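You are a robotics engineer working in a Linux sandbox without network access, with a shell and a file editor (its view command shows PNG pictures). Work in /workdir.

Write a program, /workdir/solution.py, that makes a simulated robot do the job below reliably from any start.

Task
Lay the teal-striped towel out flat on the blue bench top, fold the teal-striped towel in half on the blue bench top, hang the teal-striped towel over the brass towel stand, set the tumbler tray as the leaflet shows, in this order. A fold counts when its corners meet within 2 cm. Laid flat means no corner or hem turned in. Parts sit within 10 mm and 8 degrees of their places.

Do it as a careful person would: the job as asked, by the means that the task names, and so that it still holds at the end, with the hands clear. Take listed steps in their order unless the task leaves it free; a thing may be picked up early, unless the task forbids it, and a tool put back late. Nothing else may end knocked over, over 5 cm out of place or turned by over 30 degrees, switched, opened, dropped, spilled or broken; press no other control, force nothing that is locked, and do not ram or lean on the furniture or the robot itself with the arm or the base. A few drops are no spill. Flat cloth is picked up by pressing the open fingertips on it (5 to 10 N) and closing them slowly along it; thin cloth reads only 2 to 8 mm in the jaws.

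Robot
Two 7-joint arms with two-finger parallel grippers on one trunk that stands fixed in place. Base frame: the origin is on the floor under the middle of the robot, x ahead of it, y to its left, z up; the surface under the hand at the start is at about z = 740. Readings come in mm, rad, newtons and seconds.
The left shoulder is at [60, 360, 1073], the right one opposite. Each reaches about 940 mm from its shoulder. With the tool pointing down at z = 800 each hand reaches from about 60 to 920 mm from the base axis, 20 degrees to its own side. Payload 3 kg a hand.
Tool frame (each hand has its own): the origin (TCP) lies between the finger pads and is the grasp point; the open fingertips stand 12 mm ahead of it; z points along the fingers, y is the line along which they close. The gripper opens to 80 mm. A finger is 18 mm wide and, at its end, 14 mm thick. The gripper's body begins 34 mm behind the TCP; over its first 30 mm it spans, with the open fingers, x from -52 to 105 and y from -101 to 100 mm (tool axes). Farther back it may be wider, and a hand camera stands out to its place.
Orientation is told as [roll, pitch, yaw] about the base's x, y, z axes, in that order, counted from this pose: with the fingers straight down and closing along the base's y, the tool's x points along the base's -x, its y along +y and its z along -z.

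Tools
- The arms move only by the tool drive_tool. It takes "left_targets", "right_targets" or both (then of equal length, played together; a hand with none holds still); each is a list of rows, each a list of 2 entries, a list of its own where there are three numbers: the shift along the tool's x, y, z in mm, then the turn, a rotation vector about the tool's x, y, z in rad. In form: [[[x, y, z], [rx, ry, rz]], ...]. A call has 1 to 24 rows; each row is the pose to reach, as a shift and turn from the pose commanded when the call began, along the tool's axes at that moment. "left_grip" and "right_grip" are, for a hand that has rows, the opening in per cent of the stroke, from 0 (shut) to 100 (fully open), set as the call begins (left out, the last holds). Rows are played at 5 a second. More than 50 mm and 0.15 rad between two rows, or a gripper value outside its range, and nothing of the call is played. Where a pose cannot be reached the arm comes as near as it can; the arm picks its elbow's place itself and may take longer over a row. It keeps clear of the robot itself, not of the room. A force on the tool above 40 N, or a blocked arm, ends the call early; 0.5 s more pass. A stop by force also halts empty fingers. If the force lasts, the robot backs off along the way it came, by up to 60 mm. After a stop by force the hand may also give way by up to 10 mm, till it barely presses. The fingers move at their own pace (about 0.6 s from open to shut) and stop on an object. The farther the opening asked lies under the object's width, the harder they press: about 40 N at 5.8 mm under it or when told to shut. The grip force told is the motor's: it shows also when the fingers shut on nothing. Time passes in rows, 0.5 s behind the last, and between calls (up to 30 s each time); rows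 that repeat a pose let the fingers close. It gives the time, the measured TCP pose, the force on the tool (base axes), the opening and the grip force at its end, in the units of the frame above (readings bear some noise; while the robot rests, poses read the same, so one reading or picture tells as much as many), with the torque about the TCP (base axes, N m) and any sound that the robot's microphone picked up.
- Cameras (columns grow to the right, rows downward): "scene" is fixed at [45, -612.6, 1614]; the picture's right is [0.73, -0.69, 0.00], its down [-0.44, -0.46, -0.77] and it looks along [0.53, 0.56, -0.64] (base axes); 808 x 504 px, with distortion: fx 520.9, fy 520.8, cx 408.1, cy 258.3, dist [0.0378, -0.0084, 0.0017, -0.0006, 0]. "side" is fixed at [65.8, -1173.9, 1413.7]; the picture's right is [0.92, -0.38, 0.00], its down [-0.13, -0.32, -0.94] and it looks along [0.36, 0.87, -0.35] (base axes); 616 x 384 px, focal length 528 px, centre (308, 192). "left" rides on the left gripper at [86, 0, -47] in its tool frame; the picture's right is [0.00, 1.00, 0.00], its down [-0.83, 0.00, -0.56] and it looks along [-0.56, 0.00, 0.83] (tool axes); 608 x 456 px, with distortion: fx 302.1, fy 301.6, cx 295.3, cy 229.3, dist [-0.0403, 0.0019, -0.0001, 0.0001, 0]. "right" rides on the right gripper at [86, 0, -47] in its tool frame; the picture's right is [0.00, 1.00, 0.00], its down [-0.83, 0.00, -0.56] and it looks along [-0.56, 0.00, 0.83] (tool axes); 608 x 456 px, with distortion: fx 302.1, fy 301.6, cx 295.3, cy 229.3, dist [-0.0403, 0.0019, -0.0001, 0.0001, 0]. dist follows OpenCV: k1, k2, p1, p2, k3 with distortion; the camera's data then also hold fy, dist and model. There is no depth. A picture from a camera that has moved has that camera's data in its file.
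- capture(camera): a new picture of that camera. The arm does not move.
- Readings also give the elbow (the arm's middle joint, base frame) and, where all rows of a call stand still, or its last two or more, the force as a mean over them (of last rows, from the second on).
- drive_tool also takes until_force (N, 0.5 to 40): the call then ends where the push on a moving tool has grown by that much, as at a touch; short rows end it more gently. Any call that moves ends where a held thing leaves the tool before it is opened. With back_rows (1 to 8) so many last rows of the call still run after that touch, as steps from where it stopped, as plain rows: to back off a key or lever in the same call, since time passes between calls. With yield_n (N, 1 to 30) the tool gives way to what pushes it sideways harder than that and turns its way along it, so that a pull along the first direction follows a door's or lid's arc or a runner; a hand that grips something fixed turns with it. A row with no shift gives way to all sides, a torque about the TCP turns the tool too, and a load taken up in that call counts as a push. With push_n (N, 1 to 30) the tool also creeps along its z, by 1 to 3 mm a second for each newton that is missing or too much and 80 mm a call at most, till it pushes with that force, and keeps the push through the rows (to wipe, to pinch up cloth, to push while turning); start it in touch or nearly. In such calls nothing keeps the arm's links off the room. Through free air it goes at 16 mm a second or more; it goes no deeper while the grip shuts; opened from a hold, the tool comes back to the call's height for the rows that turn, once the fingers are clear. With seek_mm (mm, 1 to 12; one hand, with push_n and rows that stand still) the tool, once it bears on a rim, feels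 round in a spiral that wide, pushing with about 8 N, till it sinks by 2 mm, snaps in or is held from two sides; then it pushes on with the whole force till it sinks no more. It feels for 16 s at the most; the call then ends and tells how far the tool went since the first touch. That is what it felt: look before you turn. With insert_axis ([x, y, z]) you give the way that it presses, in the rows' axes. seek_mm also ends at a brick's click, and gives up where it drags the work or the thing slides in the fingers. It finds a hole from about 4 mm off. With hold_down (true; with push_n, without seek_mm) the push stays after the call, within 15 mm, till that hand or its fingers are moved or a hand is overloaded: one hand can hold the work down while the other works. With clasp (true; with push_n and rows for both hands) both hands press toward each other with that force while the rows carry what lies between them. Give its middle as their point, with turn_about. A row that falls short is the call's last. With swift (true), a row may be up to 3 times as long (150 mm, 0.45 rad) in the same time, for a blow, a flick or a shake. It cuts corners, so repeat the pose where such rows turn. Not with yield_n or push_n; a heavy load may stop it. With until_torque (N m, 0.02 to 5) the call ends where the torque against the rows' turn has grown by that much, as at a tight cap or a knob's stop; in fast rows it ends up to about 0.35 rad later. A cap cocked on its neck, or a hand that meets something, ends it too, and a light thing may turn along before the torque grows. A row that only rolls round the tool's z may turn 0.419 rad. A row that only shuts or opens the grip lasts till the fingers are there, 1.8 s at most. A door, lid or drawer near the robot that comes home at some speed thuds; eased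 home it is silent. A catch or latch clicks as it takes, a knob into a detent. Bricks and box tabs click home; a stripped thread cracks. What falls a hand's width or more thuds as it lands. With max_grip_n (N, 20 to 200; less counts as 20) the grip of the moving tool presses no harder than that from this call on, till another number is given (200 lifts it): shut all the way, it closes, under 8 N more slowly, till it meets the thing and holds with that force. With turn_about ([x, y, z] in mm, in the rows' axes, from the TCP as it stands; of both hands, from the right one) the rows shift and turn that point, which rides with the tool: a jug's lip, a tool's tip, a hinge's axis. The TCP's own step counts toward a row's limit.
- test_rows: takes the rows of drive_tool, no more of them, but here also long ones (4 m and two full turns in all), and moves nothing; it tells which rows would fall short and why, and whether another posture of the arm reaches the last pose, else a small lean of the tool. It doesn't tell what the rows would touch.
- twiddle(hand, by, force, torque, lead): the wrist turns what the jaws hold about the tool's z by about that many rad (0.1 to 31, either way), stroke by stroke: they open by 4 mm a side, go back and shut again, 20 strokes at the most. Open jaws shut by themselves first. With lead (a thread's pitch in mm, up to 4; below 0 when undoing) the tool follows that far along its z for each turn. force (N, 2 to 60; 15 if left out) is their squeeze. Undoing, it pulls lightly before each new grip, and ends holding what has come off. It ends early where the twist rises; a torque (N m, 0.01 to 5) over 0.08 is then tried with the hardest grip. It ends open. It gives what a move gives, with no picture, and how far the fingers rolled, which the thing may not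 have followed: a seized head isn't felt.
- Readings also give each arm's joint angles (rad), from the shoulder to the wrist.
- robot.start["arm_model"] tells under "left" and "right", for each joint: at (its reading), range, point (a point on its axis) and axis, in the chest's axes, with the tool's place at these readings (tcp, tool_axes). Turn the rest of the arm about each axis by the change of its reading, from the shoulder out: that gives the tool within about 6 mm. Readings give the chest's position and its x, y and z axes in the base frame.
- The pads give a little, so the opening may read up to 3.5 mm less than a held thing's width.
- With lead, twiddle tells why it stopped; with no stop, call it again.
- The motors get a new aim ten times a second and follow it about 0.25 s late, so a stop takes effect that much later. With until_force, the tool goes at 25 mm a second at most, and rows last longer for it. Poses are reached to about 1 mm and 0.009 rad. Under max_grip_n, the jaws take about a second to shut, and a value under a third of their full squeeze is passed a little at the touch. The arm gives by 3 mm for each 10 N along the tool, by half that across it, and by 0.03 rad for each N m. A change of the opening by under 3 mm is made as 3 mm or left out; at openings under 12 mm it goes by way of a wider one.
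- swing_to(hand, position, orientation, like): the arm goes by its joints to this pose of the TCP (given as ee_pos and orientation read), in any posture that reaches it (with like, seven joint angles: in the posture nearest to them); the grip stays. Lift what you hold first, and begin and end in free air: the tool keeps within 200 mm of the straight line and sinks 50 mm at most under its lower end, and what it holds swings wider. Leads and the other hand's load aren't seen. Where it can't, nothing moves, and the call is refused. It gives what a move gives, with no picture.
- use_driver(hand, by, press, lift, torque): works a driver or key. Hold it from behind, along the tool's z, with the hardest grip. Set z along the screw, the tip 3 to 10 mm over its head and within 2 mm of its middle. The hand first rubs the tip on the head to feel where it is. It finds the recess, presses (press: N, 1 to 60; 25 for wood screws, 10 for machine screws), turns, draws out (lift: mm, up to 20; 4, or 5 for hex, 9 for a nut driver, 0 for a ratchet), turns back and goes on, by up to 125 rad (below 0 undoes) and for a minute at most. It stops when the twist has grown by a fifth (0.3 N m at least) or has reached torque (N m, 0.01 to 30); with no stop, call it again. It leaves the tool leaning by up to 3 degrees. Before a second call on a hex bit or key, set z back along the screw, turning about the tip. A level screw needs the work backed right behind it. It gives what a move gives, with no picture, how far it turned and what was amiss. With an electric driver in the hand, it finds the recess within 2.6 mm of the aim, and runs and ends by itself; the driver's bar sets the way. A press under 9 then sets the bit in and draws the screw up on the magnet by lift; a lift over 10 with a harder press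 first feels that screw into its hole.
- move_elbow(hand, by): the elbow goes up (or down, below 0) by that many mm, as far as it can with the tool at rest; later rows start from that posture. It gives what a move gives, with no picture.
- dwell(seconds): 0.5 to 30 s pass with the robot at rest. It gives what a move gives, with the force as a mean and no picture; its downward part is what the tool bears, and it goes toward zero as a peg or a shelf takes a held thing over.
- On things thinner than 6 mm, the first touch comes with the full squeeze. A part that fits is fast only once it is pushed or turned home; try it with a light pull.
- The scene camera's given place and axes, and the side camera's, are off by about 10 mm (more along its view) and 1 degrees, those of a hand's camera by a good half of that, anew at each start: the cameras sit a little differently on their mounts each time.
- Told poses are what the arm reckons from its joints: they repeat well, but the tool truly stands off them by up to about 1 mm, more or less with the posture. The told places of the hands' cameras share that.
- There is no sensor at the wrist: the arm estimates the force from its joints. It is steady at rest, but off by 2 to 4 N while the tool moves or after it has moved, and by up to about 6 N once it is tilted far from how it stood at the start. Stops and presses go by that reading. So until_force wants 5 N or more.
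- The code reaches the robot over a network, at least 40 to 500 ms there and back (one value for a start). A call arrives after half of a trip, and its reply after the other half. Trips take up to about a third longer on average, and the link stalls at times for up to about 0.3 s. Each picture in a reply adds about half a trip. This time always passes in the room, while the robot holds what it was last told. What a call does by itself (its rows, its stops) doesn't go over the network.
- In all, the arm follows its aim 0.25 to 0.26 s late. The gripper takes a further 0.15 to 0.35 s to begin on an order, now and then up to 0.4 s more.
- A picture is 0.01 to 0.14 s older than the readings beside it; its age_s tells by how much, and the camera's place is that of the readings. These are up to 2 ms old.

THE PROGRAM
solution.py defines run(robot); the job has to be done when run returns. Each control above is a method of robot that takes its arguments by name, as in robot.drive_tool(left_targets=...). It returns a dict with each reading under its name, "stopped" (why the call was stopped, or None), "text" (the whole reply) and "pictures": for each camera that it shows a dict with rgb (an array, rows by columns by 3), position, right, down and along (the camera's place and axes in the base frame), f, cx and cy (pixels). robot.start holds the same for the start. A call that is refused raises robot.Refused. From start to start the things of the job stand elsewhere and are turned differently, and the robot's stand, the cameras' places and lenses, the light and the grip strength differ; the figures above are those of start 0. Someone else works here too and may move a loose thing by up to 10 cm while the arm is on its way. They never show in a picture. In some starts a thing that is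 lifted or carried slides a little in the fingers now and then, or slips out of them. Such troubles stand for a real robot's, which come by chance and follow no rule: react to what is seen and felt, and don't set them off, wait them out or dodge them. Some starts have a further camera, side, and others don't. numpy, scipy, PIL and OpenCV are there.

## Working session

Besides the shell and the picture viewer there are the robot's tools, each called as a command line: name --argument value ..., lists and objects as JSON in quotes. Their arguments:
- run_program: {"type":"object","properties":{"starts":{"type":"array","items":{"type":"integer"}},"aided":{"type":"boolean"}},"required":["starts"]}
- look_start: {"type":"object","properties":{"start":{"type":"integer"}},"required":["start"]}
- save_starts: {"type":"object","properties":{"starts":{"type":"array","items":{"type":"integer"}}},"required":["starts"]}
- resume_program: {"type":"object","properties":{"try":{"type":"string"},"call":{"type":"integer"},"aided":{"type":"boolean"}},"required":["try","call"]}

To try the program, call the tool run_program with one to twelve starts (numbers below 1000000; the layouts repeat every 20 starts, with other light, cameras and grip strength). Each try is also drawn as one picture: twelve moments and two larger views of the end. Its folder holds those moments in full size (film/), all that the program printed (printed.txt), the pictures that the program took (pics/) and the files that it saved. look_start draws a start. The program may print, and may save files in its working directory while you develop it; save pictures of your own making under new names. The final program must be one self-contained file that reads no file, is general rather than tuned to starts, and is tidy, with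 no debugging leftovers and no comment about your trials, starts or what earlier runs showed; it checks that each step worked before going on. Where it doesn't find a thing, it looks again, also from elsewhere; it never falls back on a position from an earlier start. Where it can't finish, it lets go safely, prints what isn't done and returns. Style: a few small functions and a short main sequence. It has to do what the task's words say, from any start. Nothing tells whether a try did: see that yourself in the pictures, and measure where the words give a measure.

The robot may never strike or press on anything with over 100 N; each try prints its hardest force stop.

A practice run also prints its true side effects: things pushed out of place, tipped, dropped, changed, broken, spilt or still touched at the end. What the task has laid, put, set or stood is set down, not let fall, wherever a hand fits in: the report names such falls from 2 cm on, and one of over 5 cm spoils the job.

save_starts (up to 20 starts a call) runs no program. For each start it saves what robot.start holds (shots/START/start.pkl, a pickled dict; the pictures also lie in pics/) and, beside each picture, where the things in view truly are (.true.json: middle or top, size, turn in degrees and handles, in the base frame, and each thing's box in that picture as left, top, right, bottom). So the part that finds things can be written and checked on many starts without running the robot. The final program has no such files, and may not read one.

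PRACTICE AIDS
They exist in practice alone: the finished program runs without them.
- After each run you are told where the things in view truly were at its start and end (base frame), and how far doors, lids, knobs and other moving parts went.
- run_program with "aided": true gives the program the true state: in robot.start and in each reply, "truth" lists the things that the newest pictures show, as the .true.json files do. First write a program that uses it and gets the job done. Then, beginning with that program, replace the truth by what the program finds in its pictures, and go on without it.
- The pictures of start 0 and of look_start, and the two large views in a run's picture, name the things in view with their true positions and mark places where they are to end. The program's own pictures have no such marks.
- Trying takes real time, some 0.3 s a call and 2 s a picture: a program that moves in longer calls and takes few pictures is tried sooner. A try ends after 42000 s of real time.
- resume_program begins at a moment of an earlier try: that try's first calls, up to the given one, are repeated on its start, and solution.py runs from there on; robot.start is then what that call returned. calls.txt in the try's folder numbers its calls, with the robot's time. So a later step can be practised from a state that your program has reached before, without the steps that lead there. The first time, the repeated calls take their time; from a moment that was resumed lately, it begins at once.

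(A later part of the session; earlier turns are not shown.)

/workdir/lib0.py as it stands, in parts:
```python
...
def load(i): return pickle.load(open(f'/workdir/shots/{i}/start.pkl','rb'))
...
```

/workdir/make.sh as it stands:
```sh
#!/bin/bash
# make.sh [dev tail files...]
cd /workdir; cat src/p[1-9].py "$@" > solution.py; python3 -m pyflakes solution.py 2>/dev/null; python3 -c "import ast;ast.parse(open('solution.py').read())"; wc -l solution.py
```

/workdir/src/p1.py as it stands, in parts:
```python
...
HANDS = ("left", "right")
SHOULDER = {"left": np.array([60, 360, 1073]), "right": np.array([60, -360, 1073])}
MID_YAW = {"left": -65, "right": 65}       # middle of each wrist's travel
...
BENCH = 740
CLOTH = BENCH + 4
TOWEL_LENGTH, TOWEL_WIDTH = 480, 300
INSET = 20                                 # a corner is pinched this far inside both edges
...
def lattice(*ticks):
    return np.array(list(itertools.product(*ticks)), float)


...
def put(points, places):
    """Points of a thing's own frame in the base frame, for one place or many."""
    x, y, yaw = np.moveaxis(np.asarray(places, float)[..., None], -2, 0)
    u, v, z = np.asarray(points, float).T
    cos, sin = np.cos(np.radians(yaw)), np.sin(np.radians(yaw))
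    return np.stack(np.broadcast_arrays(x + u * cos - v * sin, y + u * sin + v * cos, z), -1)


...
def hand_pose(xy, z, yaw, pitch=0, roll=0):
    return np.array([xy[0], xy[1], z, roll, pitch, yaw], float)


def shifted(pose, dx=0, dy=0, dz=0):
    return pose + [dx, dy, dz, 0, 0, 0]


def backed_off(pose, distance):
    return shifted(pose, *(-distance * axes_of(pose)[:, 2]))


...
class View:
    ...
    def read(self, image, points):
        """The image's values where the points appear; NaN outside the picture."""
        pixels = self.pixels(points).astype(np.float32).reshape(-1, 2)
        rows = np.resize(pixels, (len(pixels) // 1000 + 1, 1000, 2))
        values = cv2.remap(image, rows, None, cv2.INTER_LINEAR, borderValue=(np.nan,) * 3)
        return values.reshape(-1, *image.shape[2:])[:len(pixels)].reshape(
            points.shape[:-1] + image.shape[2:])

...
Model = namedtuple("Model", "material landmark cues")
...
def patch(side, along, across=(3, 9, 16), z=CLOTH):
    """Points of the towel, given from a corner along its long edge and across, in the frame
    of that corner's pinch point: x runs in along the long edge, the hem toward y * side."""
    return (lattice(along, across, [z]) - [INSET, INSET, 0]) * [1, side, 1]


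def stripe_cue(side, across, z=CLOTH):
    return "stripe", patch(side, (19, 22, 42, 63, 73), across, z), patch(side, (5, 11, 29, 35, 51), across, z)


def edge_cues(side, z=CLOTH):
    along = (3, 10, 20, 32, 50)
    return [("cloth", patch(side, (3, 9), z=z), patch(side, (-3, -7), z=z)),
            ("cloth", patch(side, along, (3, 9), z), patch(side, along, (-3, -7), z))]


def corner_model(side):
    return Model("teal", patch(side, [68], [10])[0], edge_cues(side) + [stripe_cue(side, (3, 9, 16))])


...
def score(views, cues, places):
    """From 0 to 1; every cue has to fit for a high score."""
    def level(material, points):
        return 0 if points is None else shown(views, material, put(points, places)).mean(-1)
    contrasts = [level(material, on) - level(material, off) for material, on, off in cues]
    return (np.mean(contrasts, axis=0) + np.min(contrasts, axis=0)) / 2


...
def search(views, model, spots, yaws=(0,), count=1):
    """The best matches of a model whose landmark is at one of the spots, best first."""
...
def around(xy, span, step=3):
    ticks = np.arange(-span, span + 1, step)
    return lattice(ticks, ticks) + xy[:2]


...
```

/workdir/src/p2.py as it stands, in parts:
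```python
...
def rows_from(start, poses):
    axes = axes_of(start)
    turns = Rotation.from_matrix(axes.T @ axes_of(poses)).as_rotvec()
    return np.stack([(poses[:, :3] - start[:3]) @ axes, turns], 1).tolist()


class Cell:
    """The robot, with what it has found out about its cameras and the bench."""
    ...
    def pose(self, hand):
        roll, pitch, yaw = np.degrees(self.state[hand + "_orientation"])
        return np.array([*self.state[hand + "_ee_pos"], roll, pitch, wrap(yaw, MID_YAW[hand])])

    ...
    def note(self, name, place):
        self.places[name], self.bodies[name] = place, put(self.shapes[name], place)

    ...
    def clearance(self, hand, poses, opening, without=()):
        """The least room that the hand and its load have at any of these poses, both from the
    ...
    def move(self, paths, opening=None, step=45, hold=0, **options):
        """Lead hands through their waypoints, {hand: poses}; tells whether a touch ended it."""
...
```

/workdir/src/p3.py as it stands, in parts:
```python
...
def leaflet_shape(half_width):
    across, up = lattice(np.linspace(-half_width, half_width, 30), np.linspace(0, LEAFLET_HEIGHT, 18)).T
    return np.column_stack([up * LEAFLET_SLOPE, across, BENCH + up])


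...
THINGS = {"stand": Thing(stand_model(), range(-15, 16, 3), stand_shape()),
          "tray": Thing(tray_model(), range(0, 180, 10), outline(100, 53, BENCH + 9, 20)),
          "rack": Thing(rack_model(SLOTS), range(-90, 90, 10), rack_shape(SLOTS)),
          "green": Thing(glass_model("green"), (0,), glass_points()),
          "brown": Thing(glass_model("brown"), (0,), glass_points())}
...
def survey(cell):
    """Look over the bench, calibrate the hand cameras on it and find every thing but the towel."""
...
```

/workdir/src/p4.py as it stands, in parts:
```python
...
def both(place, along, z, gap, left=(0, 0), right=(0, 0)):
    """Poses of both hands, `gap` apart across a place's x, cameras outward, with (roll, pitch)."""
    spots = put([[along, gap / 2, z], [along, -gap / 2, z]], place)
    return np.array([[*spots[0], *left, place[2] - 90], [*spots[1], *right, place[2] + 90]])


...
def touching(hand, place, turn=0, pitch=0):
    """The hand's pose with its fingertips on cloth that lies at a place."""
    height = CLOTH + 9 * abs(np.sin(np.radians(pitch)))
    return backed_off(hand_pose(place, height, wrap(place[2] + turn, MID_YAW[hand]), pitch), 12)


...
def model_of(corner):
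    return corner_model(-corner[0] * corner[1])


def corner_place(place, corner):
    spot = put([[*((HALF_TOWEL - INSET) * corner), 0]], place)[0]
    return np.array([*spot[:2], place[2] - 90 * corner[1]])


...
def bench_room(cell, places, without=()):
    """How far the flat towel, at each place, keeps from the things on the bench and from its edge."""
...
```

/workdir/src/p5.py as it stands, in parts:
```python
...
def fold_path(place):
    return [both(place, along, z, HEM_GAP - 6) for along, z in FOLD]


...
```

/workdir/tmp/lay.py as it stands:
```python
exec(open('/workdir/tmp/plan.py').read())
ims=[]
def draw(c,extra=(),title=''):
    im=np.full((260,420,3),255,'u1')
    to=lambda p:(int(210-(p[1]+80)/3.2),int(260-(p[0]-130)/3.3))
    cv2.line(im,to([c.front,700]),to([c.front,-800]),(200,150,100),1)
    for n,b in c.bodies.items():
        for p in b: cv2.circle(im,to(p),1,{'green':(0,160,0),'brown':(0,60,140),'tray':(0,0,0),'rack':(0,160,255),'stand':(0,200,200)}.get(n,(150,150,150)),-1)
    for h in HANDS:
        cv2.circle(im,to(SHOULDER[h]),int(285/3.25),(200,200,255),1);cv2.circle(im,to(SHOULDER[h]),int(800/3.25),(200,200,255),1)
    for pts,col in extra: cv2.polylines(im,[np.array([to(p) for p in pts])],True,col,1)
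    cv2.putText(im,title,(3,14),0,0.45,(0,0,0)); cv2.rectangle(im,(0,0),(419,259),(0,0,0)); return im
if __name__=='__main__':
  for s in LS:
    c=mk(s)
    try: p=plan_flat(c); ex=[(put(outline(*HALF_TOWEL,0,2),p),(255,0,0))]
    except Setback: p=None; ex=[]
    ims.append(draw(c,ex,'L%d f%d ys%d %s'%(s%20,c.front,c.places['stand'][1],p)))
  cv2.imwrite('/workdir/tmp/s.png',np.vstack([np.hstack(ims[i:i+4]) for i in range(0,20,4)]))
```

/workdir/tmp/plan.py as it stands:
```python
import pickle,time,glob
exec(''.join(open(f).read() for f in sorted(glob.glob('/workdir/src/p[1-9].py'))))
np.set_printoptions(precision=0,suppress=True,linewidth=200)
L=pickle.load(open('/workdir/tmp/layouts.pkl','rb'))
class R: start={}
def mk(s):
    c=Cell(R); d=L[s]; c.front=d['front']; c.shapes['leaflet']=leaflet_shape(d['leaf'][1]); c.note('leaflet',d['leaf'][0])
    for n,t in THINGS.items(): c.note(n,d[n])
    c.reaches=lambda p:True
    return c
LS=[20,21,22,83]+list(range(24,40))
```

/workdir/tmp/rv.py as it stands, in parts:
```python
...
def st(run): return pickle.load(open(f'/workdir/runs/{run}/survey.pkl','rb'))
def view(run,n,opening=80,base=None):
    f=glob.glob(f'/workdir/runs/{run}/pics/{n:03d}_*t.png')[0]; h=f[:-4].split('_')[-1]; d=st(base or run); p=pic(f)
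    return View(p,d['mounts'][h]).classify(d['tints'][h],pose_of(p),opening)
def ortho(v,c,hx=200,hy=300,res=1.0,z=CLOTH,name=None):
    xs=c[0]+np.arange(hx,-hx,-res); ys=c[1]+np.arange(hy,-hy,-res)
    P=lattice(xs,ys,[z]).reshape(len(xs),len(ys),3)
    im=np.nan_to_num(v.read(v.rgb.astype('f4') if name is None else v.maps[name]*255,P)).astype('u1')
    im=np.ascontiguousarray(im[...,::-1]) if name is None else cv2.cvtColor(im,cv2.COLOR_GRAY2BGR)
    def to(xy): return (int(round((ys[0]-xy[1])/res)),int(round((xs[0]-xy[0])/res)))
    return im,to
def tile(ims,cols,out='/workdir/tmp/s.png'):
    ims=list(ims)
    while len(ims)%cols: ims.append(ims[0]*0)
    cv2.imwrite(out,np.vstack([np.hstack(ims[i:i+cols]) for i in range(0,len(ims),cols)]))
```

View /workdir/tmp/s.png

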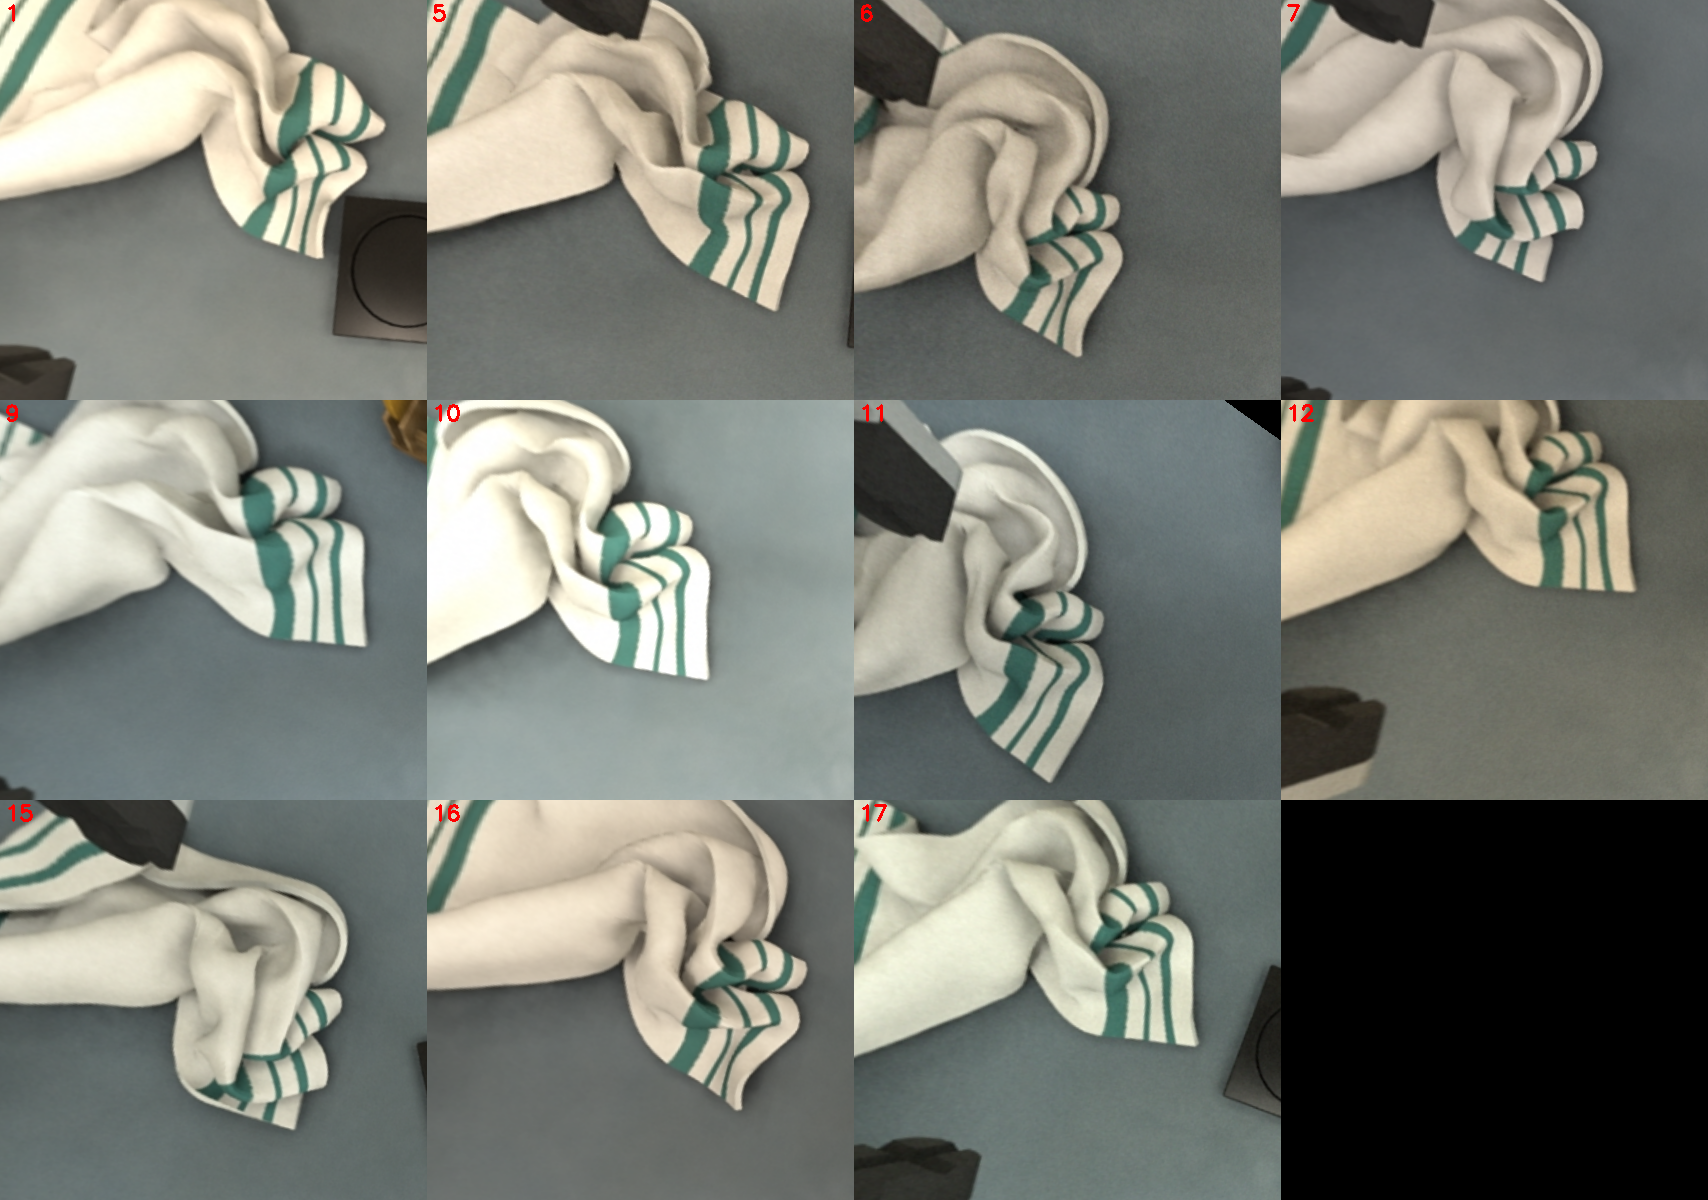

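```bash
cd /workdir
cat > src/t.py <<'E'
import re
LAYOUTS=pickle.load(open('/workdir/tmp/layouts.pkl','rb')) if False else None
E
python3 - <<'E'
import pickle,numpy as np
L=pickle.load(open('/workdir/tmp/layouts.pkl','rb'))
LS=[20,21,22,83]+list(range(24,40))
out={}
for s in LS:
    d=L[s]; out[s%20]={k:(int(v) if k=='front' else [np.round(v[0],1).tolist(),round(float(v[1]))] if k=='leaf' else np.round(v,1).tolist()) for k,v in d.items() if k in('front','leaf','stand','tray','rack','green','brown')}
open('/workdir/src/layouts.py','w').write('LAYOUTS='+repr(out)+'''
def layout(cell,s):
    d=LAYOUTS[s]; cell.front=d['front']; cell.shapes['leaflet']=leaflet_shape(d['leaf'][1]); cell.note('leaflet',np.array(d['leaf'][0]))
    for n in THINGS: cell.note(n,np.array(d[n]))
import re
def why(robot,cell,wps):
    poses=[np.array([cell.pose(h) for h in HANDS])]+list(wps)
    rows={h+'_targets':rows_from(cell.pose(h),np.array(wps)[:,i]) for i,h in enumerate(HANDS)}
    try: t=robot.test_rows(**rows)['text']
    except robot.Refused as e: return 'REF '+str(e)[:80]
    if 'short' not in t: return 'ok'
    return t
''')
E
cat > src/t.py <<'E'
def run(robot):
    cell=Cell(robot)
    cell.move({h:[hand_pose([420,1.05*SHOULDER[h][1]],BENCH+380,MID_YAW[h]/2)] for h in HANDS})
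    for s in (0,3,6,9):
        layout(cell,s); f=cell.front; ys=cell.places['stand'][1]
        near=np.array([f+40,ys-510,90.]); far=near+[260,0,0]
        for lp,rp in ((0,0),(0,20)):
            L=touching('left',near,-90,lp); R=touching('right',far,90,rp)
            up=lambda p,d=250: shifted(p,dz=d)
            wait=hand_pose(near[:2]+[30,300],1050,0)
            mid=np.array([up(R),up(R)]); mid[0]=wait; mid[1,5]=110
            w=[mid,[wait,up(R)],[wait,R],[up(L,100),R],[L,R]]
            print(s,lp,rp,why(robot,cell,np.array(w)))
E
./make.sh src/dev.py src/layouts.py src/t.py
```

```text
1307 solution.py
```

run_program --starts '[0]'

```text
start 0: the program ran to its end; ended at 5 s after 9 calls; force stops 0; side effects: none; picture: runs/025_start0/film.png
truly, at the start (base frame, mm): 
truly, at the end (base frame, mm): 
0 0 0 ok
0 0 20 ok
3 0 0 left hand would fall short: row 4, 5 (row 4: the arm would meet the other arm; short by 41.0 mm and 0.0 rad; another posture of the arm reaches the last pose)
3 0 20 left hand would fall short: row 4, 5 (row 4: the arm would meet the other arm; short by 129.0 mm and 0.0 rad; another posture of the arm reaches the last pose)
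6 0 0 ok
6 0 20 left hand would fall short: row 4, 5 (row 4: the arm would meet the other arm; short by 213.0 mm and 0.0 rad; another posture of the arm reaches the last pose)
9 0 0 ok
9 0 20 ok
```

```bash
cd /workdir && cat > src/t.py <<'E'
def short(t):
    if t=='ok': return t
    m=re.findall(r'(left|right) hand would fall short: row ([\d]+)[^(]*\(row \d+: ([^;]*); short by ([\d.]+) mm and ([\d.]+)',t)
    return ' | '.join('%s r%s %s %s/%s'%(a[0][0],a[1],a[2].replace('the arm would meet','').replace('would be at','')[:26],a[3],a[4]) for a in m) or t[:200]
def run(robot):
    cell=Cell(robot)
    cell.move({h:[hand_pose([420,1.05*SHOULDER[h][1]],BENCH+380,MID_YAW[h]/2)] for h in HANDS})
    for s in range(20):
        layout(cell,s); f=cell.front; ys=cell.places['stand'][1]
        places=lattice(f+np.arange(170,275,10),ys-240-np.arange(55,150,5),[0])
        merit=np.minimum(bench_room(cell,places),25)+np.minimum(bench_room(cell,places,['tray']),15)-0.05*places[:,0]-0.05*abs(places[:,1]-ys+330)
        p=places[merit.argmax()]
        near,far=corner_place(p,NEAR_RIGHT),corner_place(p,FAR_RIGHT)
        opts=lattice(-np.arange(0,np.clip(near[0]-f-10,0,120)+1,20),range(0,201,20),(0,10,20,30)); opts=opts[np.argsort(np.linalg.norm(opts[:,:2],axis=1),kind='stable')]
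        for nh,fh,sg in (('left','right',-1),('right','left',1)):
            res=[]
            for o in opts:
                N=touching(nh,near+[*o[:2],0],-90,0); F=touching(fh,far+[*o[:2],0],90,o[2])
                G=N+[0,0,45,30*sg,0,0]
                if min(cell.clearance(nh,[N,backed_off(N,60),G],36,['tray']),cell.clearance(fh,[F,backed_off(F,60)],36,['tray']))<12: continue
                wait=hand_pose([420,1.05*SHOULDER[fh][1]],BENCH+380,MID_YAW[fh]*1.5)
                w=[[backed_off(N,200),wait],[N,wait],[G,wait],[G,shifted(F,dz=250)],[G,backed_off(F,100)],[G,F]]
                w=np.array(w)[:,::-sg]
                hem=np.array([max(f+30,280),ys-295,0]); start=np.r_[(N[:2]+F[:2])/2,-90*sg]; end=np.array([hem[0]-45,hem[1],0])
                for moved,turned,z in ((0.1, 0, 860), (0.45, 0.25, 1020), (0.8, 0.6, 1170), (1, 1, 1235)):
                    lr=[(30*sg*(1-turned),0),(0,o[2]*(1-turned))][::-sg]
                    w=np.r_[w,[both(start+(end-start)*[moved,moved,turned],0,z,248,*lr)]]
                w=np.r_[w,fold_path(hem),[both(hem,40,770,260)]]
                t=short(why(robot,cell,w)); res.append((o,t))
                if t=='ok' or len(res)>7: break
            print(s,nh,'n',len(res),*(res[0] if res else ''),'...',*(res[-1] if len(res)>1 else ''))
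E
./make.sh src/dev.py src/layouts.py src/t.py
```

```text
1325 solution.py
```

run_program --starts '[0]'

```text
start 0: the program ran to its end; ended at 21 s after 72 calls; force stops 0; side effects: none; picture: runs/026_start0/film.png
truly, at the start (base frame, mm): 
truly, at the end (base frame, mm): 
0 left n 1 [-0. 60. 10.] ok ...
0 right n 1 [-0. 60. 10.] ok ...
1 left n 5 [-40.  60.  30.] l r7  the other arm 56.0/0.0 ... [-60.  60.  10.] ok
1 right n 3 [-40.  60.  30.] l r6  the other arm 50.0/0.0 ... [-20.  80.  20.] ok
2 left n 1 [-0.  0.  0.] ok ...
2 right n 1 [-0.  0.  0.] ok ...
3 left n 4 [-0. 20. 30.] l r7  the other arm 65.0/0.0 | r r5  the other arm 9.0/0.0 ... [-20.  20.  10.] ok
3 right n 5 [-0. 20. 30.] l r5  the other arm 21.0/0.0 | r r7  the other arm 65.0/0.0 ... [-20.  20.  20.] ok
4 left n 1 [-0. 20.  0.] ok ...
4 right n 1 [-0. 20.  0.] ok ...
5 left n 1 [-0. 80. 10.] ok ...
5 right n 4 [ -0. 160.  10.] r r8 joint 4 at its end (1 is a 120.0/0.297 ... [ -0. 180.  10.] ok
6 left n 1 [-0. 40. 20.] ok ...
6 right n 4 [ -0. 140.  10.] r r8 joint 7 at its end (1 is a 134.0/0.332 ... [ -0. 160.  10.] ok
7 left n 1 [-40.   0.  30.] ok ...
7 right n 1 [-20.  40.  20.] ok ...
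8 left n 1 [-40.  20.  30.] ok ...
8 right n 1 [-0. 80.  0.] ok ...
9 left n 8 [-20. 100.  30.] l r8 joint 4 at its end (1 is a 137.0/0.297 | r r5  the other arm 39.0/0.0 ... [-20. 120.  20.] l r8  the other arm 87.0/0.192 | r r8  the other arm 75.0/0.192
9 right n 1 [-20. 100.  30.] ok ...
10 left n 1 [-0. 60. 10.] ok ...
10 right n 5 [ -0. 180.   0.] r r8 joint 7 at its end (1 is a 137.0/0.349 ... [ -0. 200.   0.] ok
11 left n 1 [-0. 80. 20.] ok ...
11 right n 1 [-0. 80. 20.] ok ...
12 left n 1 [-0. 80. 30.] ok ...
12 right n 1 [-0. 80. 30.] ok ...
13 left n 1 [-0. 60.  0.] ok ...
13 right n 1 [-0. 60.  0.] ok ...
14 left n 2 [-0. 40. 30.] l r7  the other arm 56.0/0.0 ... [-20.  40.  10.] ok
14 right n 1 [-0. 40. 30.] ok ...
15 left n 1 [-0.  0.  0.] ok ...
15 right n 1 [-0.  0.  0.] ok ...
16 left n 1 [-40.   0.  30.] ok ...
16 right n 1 [-40.   0.  30.] ok ...
17 left n 1 [-0. 20. 10.] ok ...
17 right n 1 [-0. 20. 10.] ok ...
18 left n 1 [-0. 60.  0.] ok ...
18 right n 1 [-0. 60.  0.] ok ...
19 left n 1 [-0. 80.  0.] ok ...
19 right n 1 [ -0. 120.   0.] ok ...
```

```bash
cd /workdir && cat >> src/layouts.py <<'E'
def short(t):
    if t=='ok': return t
    m=re.findall(r'(left|right) hand would fall short: row ([\d]+)[^(]*\(row \d+: ([^;]*); short by ([\d.]+) mm and ([\d.]+)',t)
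    return '|'.join('%s%s %s %d/%.1f'%(a[0][0],a[1],a[2].replace('the arm would meet the','').replace('at its end','').replace('(1 is at the shoulder)','').replace('joint ','j').strip()[:12],float(a[3]),float(a[4])) for a in m) or t[:200]
E
cat > src/t.py <<'E'
def run(robot):
    cell=Cell(robot)
    cell.move({h:[hand_pose([420,1.05*SHOULDER[h][1]],BENCH+380,MID_YAW[h]/2)] for h in HANDS})
    for s in (0,1,2,3,4,5,7,8,9,10,12,19):
        layout(cell,s); f=cell.front; sx,ys=cell.places['stand'][:2]
        hem=np.array([max(f+30,280),ys-295,0]); out=[]
        for flip,lp,top,end in ((0,10,20,-45),(0,0,0,-45),(1,0,20,-45),(1,-15,20,-45),(1,-15,0,-45),(1,15,0,-45)):
            def B(place,along,z,lr,rr,pitch=0,back=0):
                w=both(place,along,z-back,256,(lr,pitch),(rr,0))
                if flip: w[0,3:]=[-lr,pitch,w[0,5]+170]
                return np.array([backed_off(p,back) for p in w])
            c=np.array([hem[0]+225,hem[1],0]); r=np.array([sx,ys,-90])
            w=[B(c,0,1000,0,0),B(c,0,756,0,0),B(c,-30,950,0,0),B(np.array([sx-30,ys-270,-25]),0,1130,top*.3,20,lp*.3),B(np.array([sx-10,ys-220,-60]),0,1200,top*.7,50,lp*.7)]
            w[0][0,5]=w[0][0,5] if not flip else 70
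            for along,z,k in ((140,1210,0),(-22,1210,0),(-22,1082,0.15),(25,1062,0.3),(75,1025,0.6),(100,960,0.9),(72,882,1)):
                w.append(B(r,along,z,top+(end-top)*k,75,lp,20))
            w.append(np.array([backed_off(p,70) for p in w[-1]]))
            out.append(short(why(robot,cell,np.array(w))))
        print(s,f,round(ys),*['%-22s'%o for o in out],sep=' ; ')
E
./make.sh src/dev.py src/layouts.py src/t.py
```

```text
1317 solution.py
```

run_program --starts '[0]'

```text
start 0: the program ran to its end; ended at 20 s after 73 calls; force stops 0; side effects: none; picture: runs/027_start0/film.png
truly, at the start (base frame, mm): 
truly, at the end (base frame, mm): 
0 ; 266 ; 411 ; l12 other arm 84/0.1   ; ok                     ; l11 other arm 6/0.0    ; l11 other arm 8/0.0    ; l11 other arm 20/0.1   ; ok                    
1 ; 364 ; 411 ; l11 other arm 8/0.0    ; ok                     ; l12 other arm 64/0.1   ; l11 other arm 6/0.0    ; l11 other arm 17/0.1   ; l6 the arm is s 21/0.3|r7 other arm 128/0.0
2 ; 316 ; 360 ; l12 other arm 81/0.1   ; ok                     ; l12 other arm 72/0.1   ; l11 other arm 5/0.0    ; l11 other arm 8/0.0    ; l12 other arm 14/0.0  
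3 ; 464 ; 410 ; l6 the arm is s 4/0.1|r7 the arm is s 15/0.0 ; l5 the arm is s 31/0.2|r7 other arm 48/0.0 ; l6 the arm is s 39/0.5|r7 the arm is s 15/0.0 ; l7 the arm is s 91/0.0|r7 the arm is s 15/0.0 ; l13 other arm 60/0.0|r7 the arm is s 15/0.0 ; l5 the arm is s 53/0.3|r7 other arm 111/0.0
4 ; 314 ; 459 ; l11 other arm 15/0.1   ; l12 other arm 16/0.0   ; l11 other arm 17/0.1   ; l11 other arm 22/0.1   ; l11 other arm 32/0.1   ; ok                    
5 ; 218 ; 260 ; ok                     ; ok                     ; l12 other arm 5/0.0    ; ok                     ; ok                     ; ok                    
7 ; 266 ; 360 ; ok                     ; ok                     ; l12 other arm 71/0.1   ; l12 other arm 64/0.1   ; l11 other arm 6/0.0    ; ok                    
8 ; 216 ; 361 ; l12 other arm 22/0.0   ; ok                     ; l12 other arm 50/0.1   ; l12 other arm 12/0.0   ; l11 other arm 3/0.0    ; ok                    
9 ; 216 ; 460 ; l11 other arm 5/0.0    ; l12 other arm 25/0.0   ; l11 other arm 8/0.0    ; l11 other arm 6/0.0    ; l11 other arm 31/0.1   ; ok                    
10 ; 216 ; 262 ; l12 other arm 5/0.0    ; ok                     ; l12 other arm 7/0.0    ; ok                     ; ok                     ; ok                    
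12 ; 316 ; 460 ; l11 other arm 15/0.1   ; l12 other arm 16/0.0   ; l11 other arm 11/0.1   ; l11 other arm 23/0.1   ; l11 other arm 34/0.1   ; ok                    
19 ; 216 ; 310 ; l12 other arm 18/0.0   ; ok                     ; l12 other arm 26/0.0   ; ok                     ; ok                     ; ok
```

```bash
cd /workdir && for s in 5 6 11 9 12 17; do echo "== $s"; python3 -c "
import pickle;print(pickle.load(open('runs/020_start$s/survey.pkl','rb'))['places']['stand'].round())"; grep -v '^  File\|^    [a-z_]*(\|\^\^\|~~~\|TRUTH\|^    r = \|^    ret\|^    rai\|survey\|locate\|carry False' runs/020_start$s/printed.txt | cut -c1-190 | sed 's/  */ /g' | head -14; done
```

```text
== 5
[457. 262.  -1.]
flat [0.75, 0.76, 0.75, 0.46] [162. 177. 66. 178.] [ 385. -118. -36.]
[ 17.8] plan_flat [416. -33.3 0. ] L [ 406. -68.2 1125.7 0.1 29. -0.3] 80.0 R [ 420.2 -377.8 1119.1 -0.3 -0.3 32.9] 80.0 cpu 0.5
[ 28.5] pinch left L [340.7 -11.2 756.3 0.1 -0.1 -92. ] 3.4 R [ 420.1 -378. 1119. -0.3 -0.3 32.9] 80.0 cpu 0.1
[ 41.1] pinch right L [336.2 113. 826.9 0. -0.2 -90.2] 3.4 R [ 328.2 -210. 756.4 -0.3 -0.1 63. ] 4.3 cpu 0.1
[ 57.5] SETBACK an arm did not reach its pose
Traceback (most recent call last):
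<run_path>.Setback: an arm did not reach its pose
== 6
[458. 262.  -1.]
flat [0.81, 0.57, 0.49, 0.4] [149. 184. 146. 185.] [328. -28. -25.]
[ 18.5] plan_flat [396. -33.3 0. ] L [ 407.8 -67.8 1126.1 0.1 29.4 0. ] 80.1 R [ 421.2 -377.7 1119.9 0. -0.2 32.4] 80.1 cpu 0.2
[ 29.3] pinch left L [ 334. 77.7 756. 0.2 0. -105. ] 3.5 R [ 420.9 -377.8 1120. 0. -0.2 32.4] 80.1 cpu 0.1
[ 40.4] pinch right L [329.4 112.1 826.7 -0.1 -0.1 -90.1] 3.5 R [ 384.1 -133.6 767. -0.3 -0.2 122.4] 12.6 cpu 0.1
[ 46.1] carry True L [ 495.1 179.9 1120.7 0.4 0. -90.1] 3.5 R [ 495.3 -245.8 1120.8 -0.2 -0.5 90.6] 10.5 cpu 0.0
[ 56.4] SETBACK stopped in row 1 (right hand): the arm was blocked (arm near the robot's body); the commanded pose is now the measured one
Traceback (most recent call last):
<run_path>.Setback: stopped in row 1 (right hand): the arm was blocked (arm near the robot's body); the commanded pose is now the measured one
== 11
[456. 460.  -1.]
flat [0.86, 0.77, 0.48, 0.37] [184. 179. 187. 184.] [292. 193. -12.]
[ 17.2] plan_flat [386. 165.1 0. ] L [ 406.5 130.9 1125.5 -0.1 28.9 -0.2] 80.0 R [ 419.9 -377.7 1120.1 -0.1 0. 32.5] 80.0 cpu 0.9
[ 36.5] pinch left L [321.5 297.7 755.8 0.1 -0.1 -97.3] 3.6 R [ 419.5 -377.4 1120.1 -0.1 0. 32.5] 80.0 cpu 0.1
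[ 40.8] SETBACK there is no room to pinch the towel
Traceback (most recent call last):
<run_path>.Setback: there is no room to pinch the towel
== 9
[456. 459.  -2.]
flat [0.63, 0.84, 0.8, 0.49] [140. 151. 86. 158.] [414. 92. -12.]
[ 18.4] plan_flat [396. 159.5 -10. ] L [ 407.1 130.5 1126.3 0.3 29.2 -0.1] 79.9 R [ 419.6 -378.7 1120.1 0. 0.2 32.4] 79.9 cpu 1.2
[ 29.7] pinch left L [341.1 185.1 759.9 -0.1 -0.3 -77.4] 4.1 R [ 420.3 -378.3 1120.5 0. 0.2 32.4] 79.9 cpu 0.1
[ 44.5] pinch right L [338.9 309.4 827.6 0.1 0. -89.8] 3.7 R [370.8 -16.6 756.1 -0.1 -0.2 85.8] 4.4 cpu 0.1
[ 60.8] release L [ 303.3 354. 814.3 0. 44.8 -100. ] 43.7 R [235.8 -33.8 831.4 0. -0.3 80. ] 44.4 cpu 0.0
flat [0.82, 0.87, 0.87, 0.8] [27. 23. 30. 12.] [390. 194. -6.]
[ 67.8] plan_flat [396. 159.5 -10. ] L [ 408.6 159.4 1125.4 0.3 28.8 0.4] 79.5 R [ 419.6 -376.3 1121.3 0.1 0.1 32.6] 44.4 cpu 1.1
[ 67.8] plan_pair [-20. 40. 35. 20.] L [ 408.6 159.4 1125.4 0.3 28.8 0.4] 79.5 R [ 419.6 -376.3 1121.3 0.1 0.1 32.6] 44.4 cpu 0.2
[ 79.1] slide L [347.3 227.8 854.2 0.2 0. -89.9] 69.6 R [ 419.7 -376.5 1121.1 0.1 0.1 32.6] 44.4 cpu 0.0
[ 83.1] plan_pair [-0. 0. 20. 20.] L [ 413.4 225.3 1075.5 0.2 29.3 -0.3] 79.5 R [ 419.6 -376.5 1121.3 0. 0.1 32.6] 44.4 cpu 0.0
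[ 97.4] pinch right L [ 429.6 552.1 1069. -0.1 0. -89.7] 79.5 R [473.4 5.5 758.1 -0.3 19.8 83.5] 4.1 cpu 0.1
[105.0] pinch left L [540.2 385.3 758.4 0.4 19.8 -97.2] 5.9 R [473.4 5.4 758.1 -0.3 19.8 83.6] 4.1 cpu 0.1
[106.8] SETBACK stopped in row 5 (left hand): the force on the tool passed its limit at 58 N (the readings are from after the stop); the commanded pose is now the measured one
Traceback (most recent call last):
== 12
[560. 458.   1.]
flat [0.85, 0.68, 0.54, 0.44] [147. 182. 149. 184.] [498. 93. 5.]
[ 17.5] plan_flat [496. 158.1 -5. ] L [ 507.2 128.8 1125.4 0.2 28.8 0.1] 80.0 R [ 419.9 -378.1 1119.2 -0.2 -0.1 32.7] 80.0 cpu 0.3
[ 26.0] pinch left L [450.6 191.4 756.2 0.5 0.1 -83.9] 10.4 R [ 419.8 -378.2 1119.3 -0.2 -0.2 32.7] 80.0 cpu 0.1
[ 37.6] pinch right L [446.9 308.5 826.9 -0.5 -0.1 -90. ] 3.6 R [512.9 -7.6 757.1 -0.5 9.9 87.4] 4.6 cpu 0.1
[ 53.0] release L [385.8 344.7 814.5 -0.5 45. -95.1] 43.6 R [352.6 -48.7 831.9 0.3 0.1 85. ] 43.6 cpu 0.0
flat [0.81, 0.58, 0.91, 0.86] [25. 9. 25. 8.] [496. 169. -3.]
[ 59.2] plan_flat [496. 158.1 -5. ] L [ 507.3 158.3 1126. 0. 28.8 -0.1] 79.6 R [ 418.4 -377.4 1120.3 -0.1 -0.3 32.7] 43.6 cpu 0.4
[ 59.2] plan_pair [-60. 40. 35. 20.] L [ 507.3 158.3 1126. 0. 28.8 -0.1] 79.6 R [ 418.4 -377.4 1120.3 -0.1 -0.3 32.7] 43.6 cpu 0.5
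[ 70.0] slide L [407.8 206.5 853.5 -0.2 0.1 -89.9] 69.6 R [ 418.1 -377.9 1120.1 -0.1 -0.3 32.7] 43.6 cpu 0.0
[ 73.9] plan_pair [-0. 0. 20. 20.] L [ 475.6 205.4 1076.5 0. 29. 0.1] 79.6 R [ 417.8 -378. 1120.3 -0.1 -0.3 32.7] 43.6 cpu 0.0
[ 86.1] pinch right L [ 502.8 533.8 1069.5 0.2 0.2 -90.1] 79.6 R [562.2 -7.8 757.6 0. 19.5 90.6] 4.2 cpu 0.1
[ 94.2] pinch left L [ 590.2 363.8 758.1 0.3 20.1 -100.4] 3.8 R [562.1 -7.7 757.7 -0.1 19.5 90.5] 4.2 cpu 0.1
[ 95.9] SETBACK stopped in row 6 (left hand): the force on the tool passed its limit at 56 N (the readings are from after the stop); the commanded pose is now the measured one
Traceback (most recent call last):
== 17
[561. 457.   1.]
flat [0.8, 0.63, 0.52, 0.41] [148. 181. 147. 181.] [463. 100. 3.]
[ 18.6] plan_flat [566. 162.2 -15. ] L [ 507.1 127.1 1126.2 -0.2 29. -0.5] 80.1 R [ 419.5 -377.4 1120.5 -0.2 0.4 32.7] 80.1 cpu 0.4
[ 32.3] pinch left L [419.9 198.6 756. 0.5 -0.2 -80.8] 4.5 R [ 419.4 -377.4 1120.5 -0.2 0.4 32.7] 80.1 cpu 0.1
[ 46.2] pinch right L [417. 306.9 826.4 -0.6 0. -90. ] 4.2 R [471.3 -1.6 756.9 0.2 -0.3 84.2] 4.2 cpu 0.1
[ 62.5] release L [ 490.8 364.5 814. 0. 45.1 -105.1] 44.1 R [388.7 -15. 832.1 -0.3 0. 74.7] 44.4 cpu 0.0
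flat [0.77, 0.92, 0.77, 0.8] [30. 13. 31. 10.] [569. 171. -12.]
[ 69.7] plan_flat [566. 162.2 -15. ] L [ 577.8 162.4 1126. -0.3 29. -0.4] 80.1 R [ 421.1 -378.1 1119. 0.2 0.3 32.6] 44.4 cpu 0.4
[ 69.7] plan_pair [-40. 40. 35. 0.] L [ 577.8 162.4 1126. -0.3 29. -0.4] 80.1 R [ 421.1 -378.1 1119. 0.2 0.3 32.6] 44.4 cpu 0.2
[ 80.6] slide L [498.8 206.8 852.1 -0.4 0.2 -89.9] 69.9 R [ 421.1 -377.9 1119. 0.2 0.3 32.6] 44.4 cpu 0.0
[ 84.5] plan_pair [-0. 0. 20. 0.] L [ 566.2 199.3 1076. -0.2 29.1 -0.4] 80.1 R [ 421. -378.1 1119.1 0.2 0.3 32.5] 44.4 cpu 0.0
[ 98.4] pinch right L [ 612.9 525. 1069.9 0.3 0.1 -89.8] 80.1 R [608.6 -25.9 757. -0.5 -0.3 78.5] 4.2 cpu 0.1
[119.3] pinch left L [619.3 387. 757.6 0.1 20. -76.3] 3.6 R [608.5 -26.1 757. -0.6 -0.3 78.5] 4.2 cpu 0.2
[121.2] SETBACK stopped in row 6 (left hand): the force on the tool passed its limit at 40 N (the readings are from after the stop); the commanded pose is now the measured one
Traceback (most recent call last):
```

```bash
cd /workdir && cat > tmp/a.py <<'E'
exec(open('/workdir/tmp/rv.py').read())
ims=[]
r='020_start9'
for n,c,h in ((18,[400,130],(170,220,0.8)),(24,[350,200],(85,110,0.4)),(57,[390,200],(212,275,1))):
    v=view(r,n); im,to=ortho(v,np.array(c),*h); ims.append(cv2.resize(im,(550,424)))
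r='020_start12'
for n,c,h in ((18,[500,130],(170,220,0.8)),(24,[450,200],(85,110,0.4)),(56,[490,170],(212,275,1))):
    v=view(r,n); im,to=ortho(v,np.array(c),*h); ims.append(cv2.resize(im,(550,424)))
tile(ims,3)
E
python3 tmp/a.py
```

```text
(no output)
```

View /workdir/tmp/s.png

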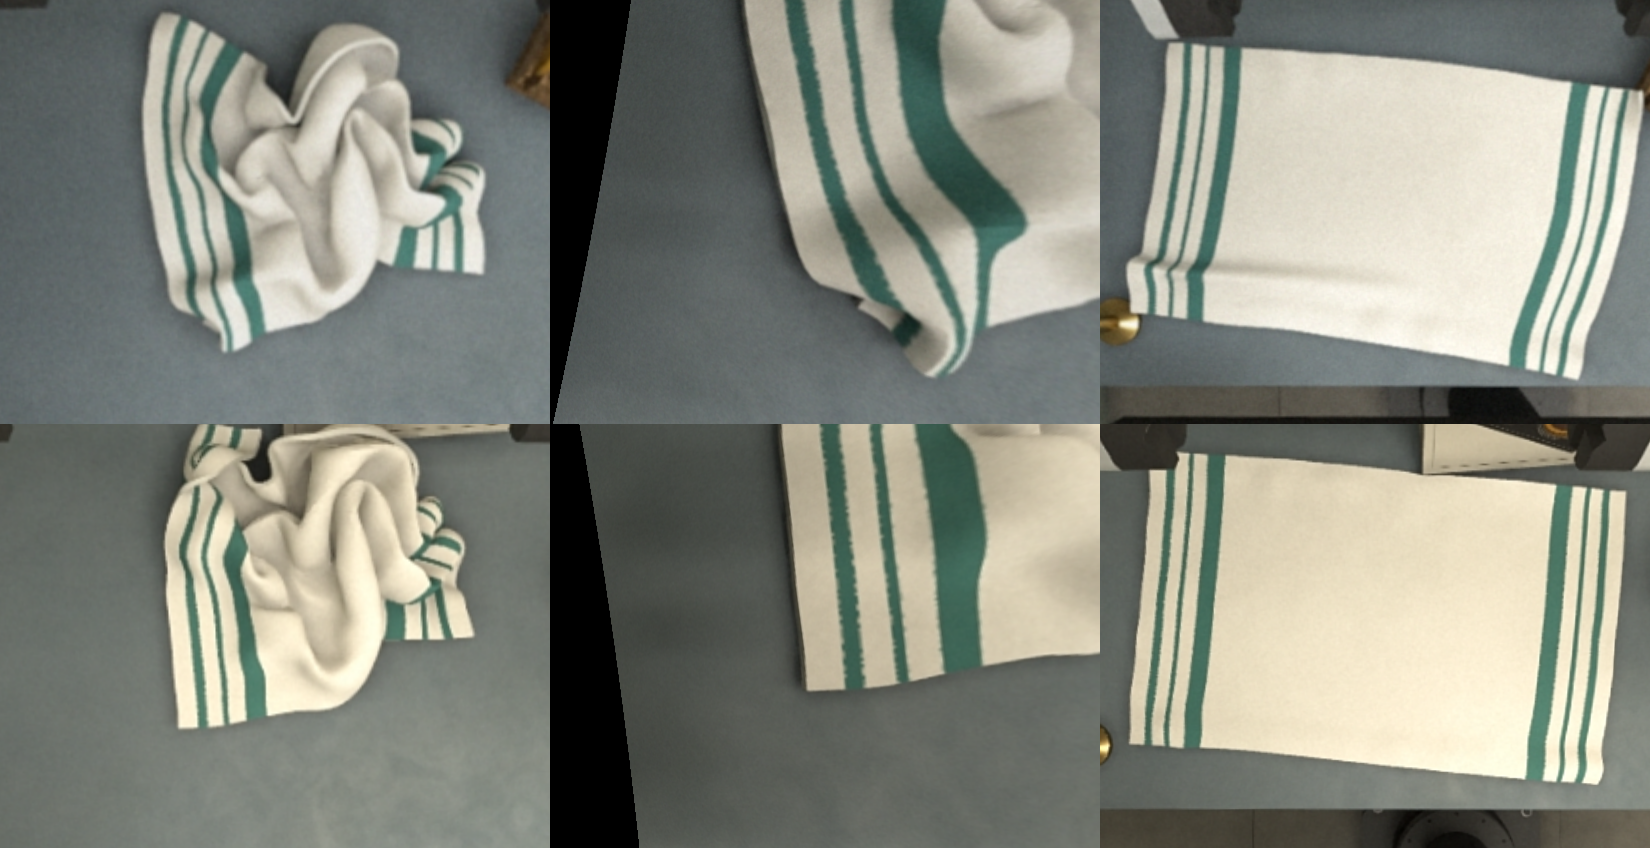

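```bash
cd /workdir && cp -r src src_ctx4
python3 - <<'E'
import re
p='/workdir/src/p1.py'; s=open(p).read()
s=s.replace('''def edge_cues(side, z=CLOTH):
    along = (3, 10, 20, 32, 50)
    return [("cloth", patch(side, (3, 9), z=z), patch(side, (-3, -7), z=z)),
            ("cloth", patch(side, along, (3, 9), z), patch(side, along, (-3, -7), z))]


def corner_model(side):
    return Model("teal", patch(side, [68], [10])[0], edge_cues(side) + [stripe_cue(side, (3, 9, 16))])
''','''def edge_cues(side, z=CLOTH):
    along, beyond = (3, 10, 20, 32, 50), (-3, -7, -15, -26)
    return [("cloth", patch(side, (3, 9), z=z), patch(side, beyond[:2], z=z)),
            ("cloth", patch(side, along, (3, 9), z), patch(side, along, beyond, z))]


def corner_model(side):
    return Model("teal", patch(side, [68], [10])[0], edge_cues(side) + [stripe_cue(side, (3, 8, 13))])
''')
s=s.replace("TOWEL_LENGTH, TOWEL_WIDTH = 480, 300","TOWEL_LENGTH, TOWEL_WIDTH = 480, 298")
open(p,'w').write(s)
E
cat > tmp/a.py <<'E'
exec(open('/workdir/tmp/rv.py').read())
ims=[]
for s,n in ((1,36),(5,34),(6,34),(7,33),(9,34),(10,35),(11,41),(12,33),(15,36),(16,34),(17,35)):
    r='020_start%d'%s; v=view(r,n); d=st(r)
    c=np.array([d['front']+170,d['places']['stand'][1]-380])
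    im,to=ortho(v,c,150,160,0.9)
    m=model_of(NEAR_RIGHT); g=np.array([*c,80.]); lm=put([m.landmark],g)[0]
    ms=search([v],m,around(lm,150),80+np.linspace(-56,56,15),3)
    for i,k in enumerate(ms):
        P=put(patch(1,(70,0),(0,)).tolist()+patch(1,(0,),(40,)).tolist(),k.place)
        cv2.polylines(im,[np.array([to(p) for p in P])],False,(0,0,255) if i==0 else (255,0,0),1)
    bare=[score([v],[stripe_cue(1,a)],ms[0].place) for a in ((20,),(28,),(36,),(44,),(52,))]
    print(s,[round(float(k.score),2) for k in ms],np.round(bare,2).tolist())
    cv2.putText(im,str(s),(5,20),0,0.7,(0,0,255),2)
    ims.append(im)
tile(ims,4)
E
python3 tmp/a.py
```

```text
1 [0.6, 0.47, 0.44] [-0.13, 0.38, 0.77, 0.23, -0.28]
5 [0.86, 0.6, 0.49] [0.63, 0.78, 0.9, 0.03, -0.02]
6 [0.52, 0.47, 0.37] [0.7, 0.86, 0.78, -0.08, -0.03]
7 [0.78, 0.54, 0.4] [0.48, 0.56, 0.82, 0.01, -0.0]
9 [0.79, 0.53, 0.49] [0.56, 0.68, 0.89, 0.01, 0.0]
10 [0.58, 0.51, 0.22] [0.4, 0.46, 0.6, 0.03, 0.0]
11 [0.86, 0.53, 0.47] [0.61, 0.76, 0.87, 0.04, 0.02]
12 [0.73, 0.51, 0.32] [0.48, 0.63, 0.66, 0.09, 0.03]
15 [0.78, 0.41, 0.3] [0.69, 0.83, 0.68, -0.07, 0.01]
16 [0.57, 0.48, 0.35] [-0.09, 0.78, 0.62, -0.1, -0.14]
17 [0.71, 0.5, 0.33] [0.04, 0.59, 0.73, 0.02, -0.08]
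```

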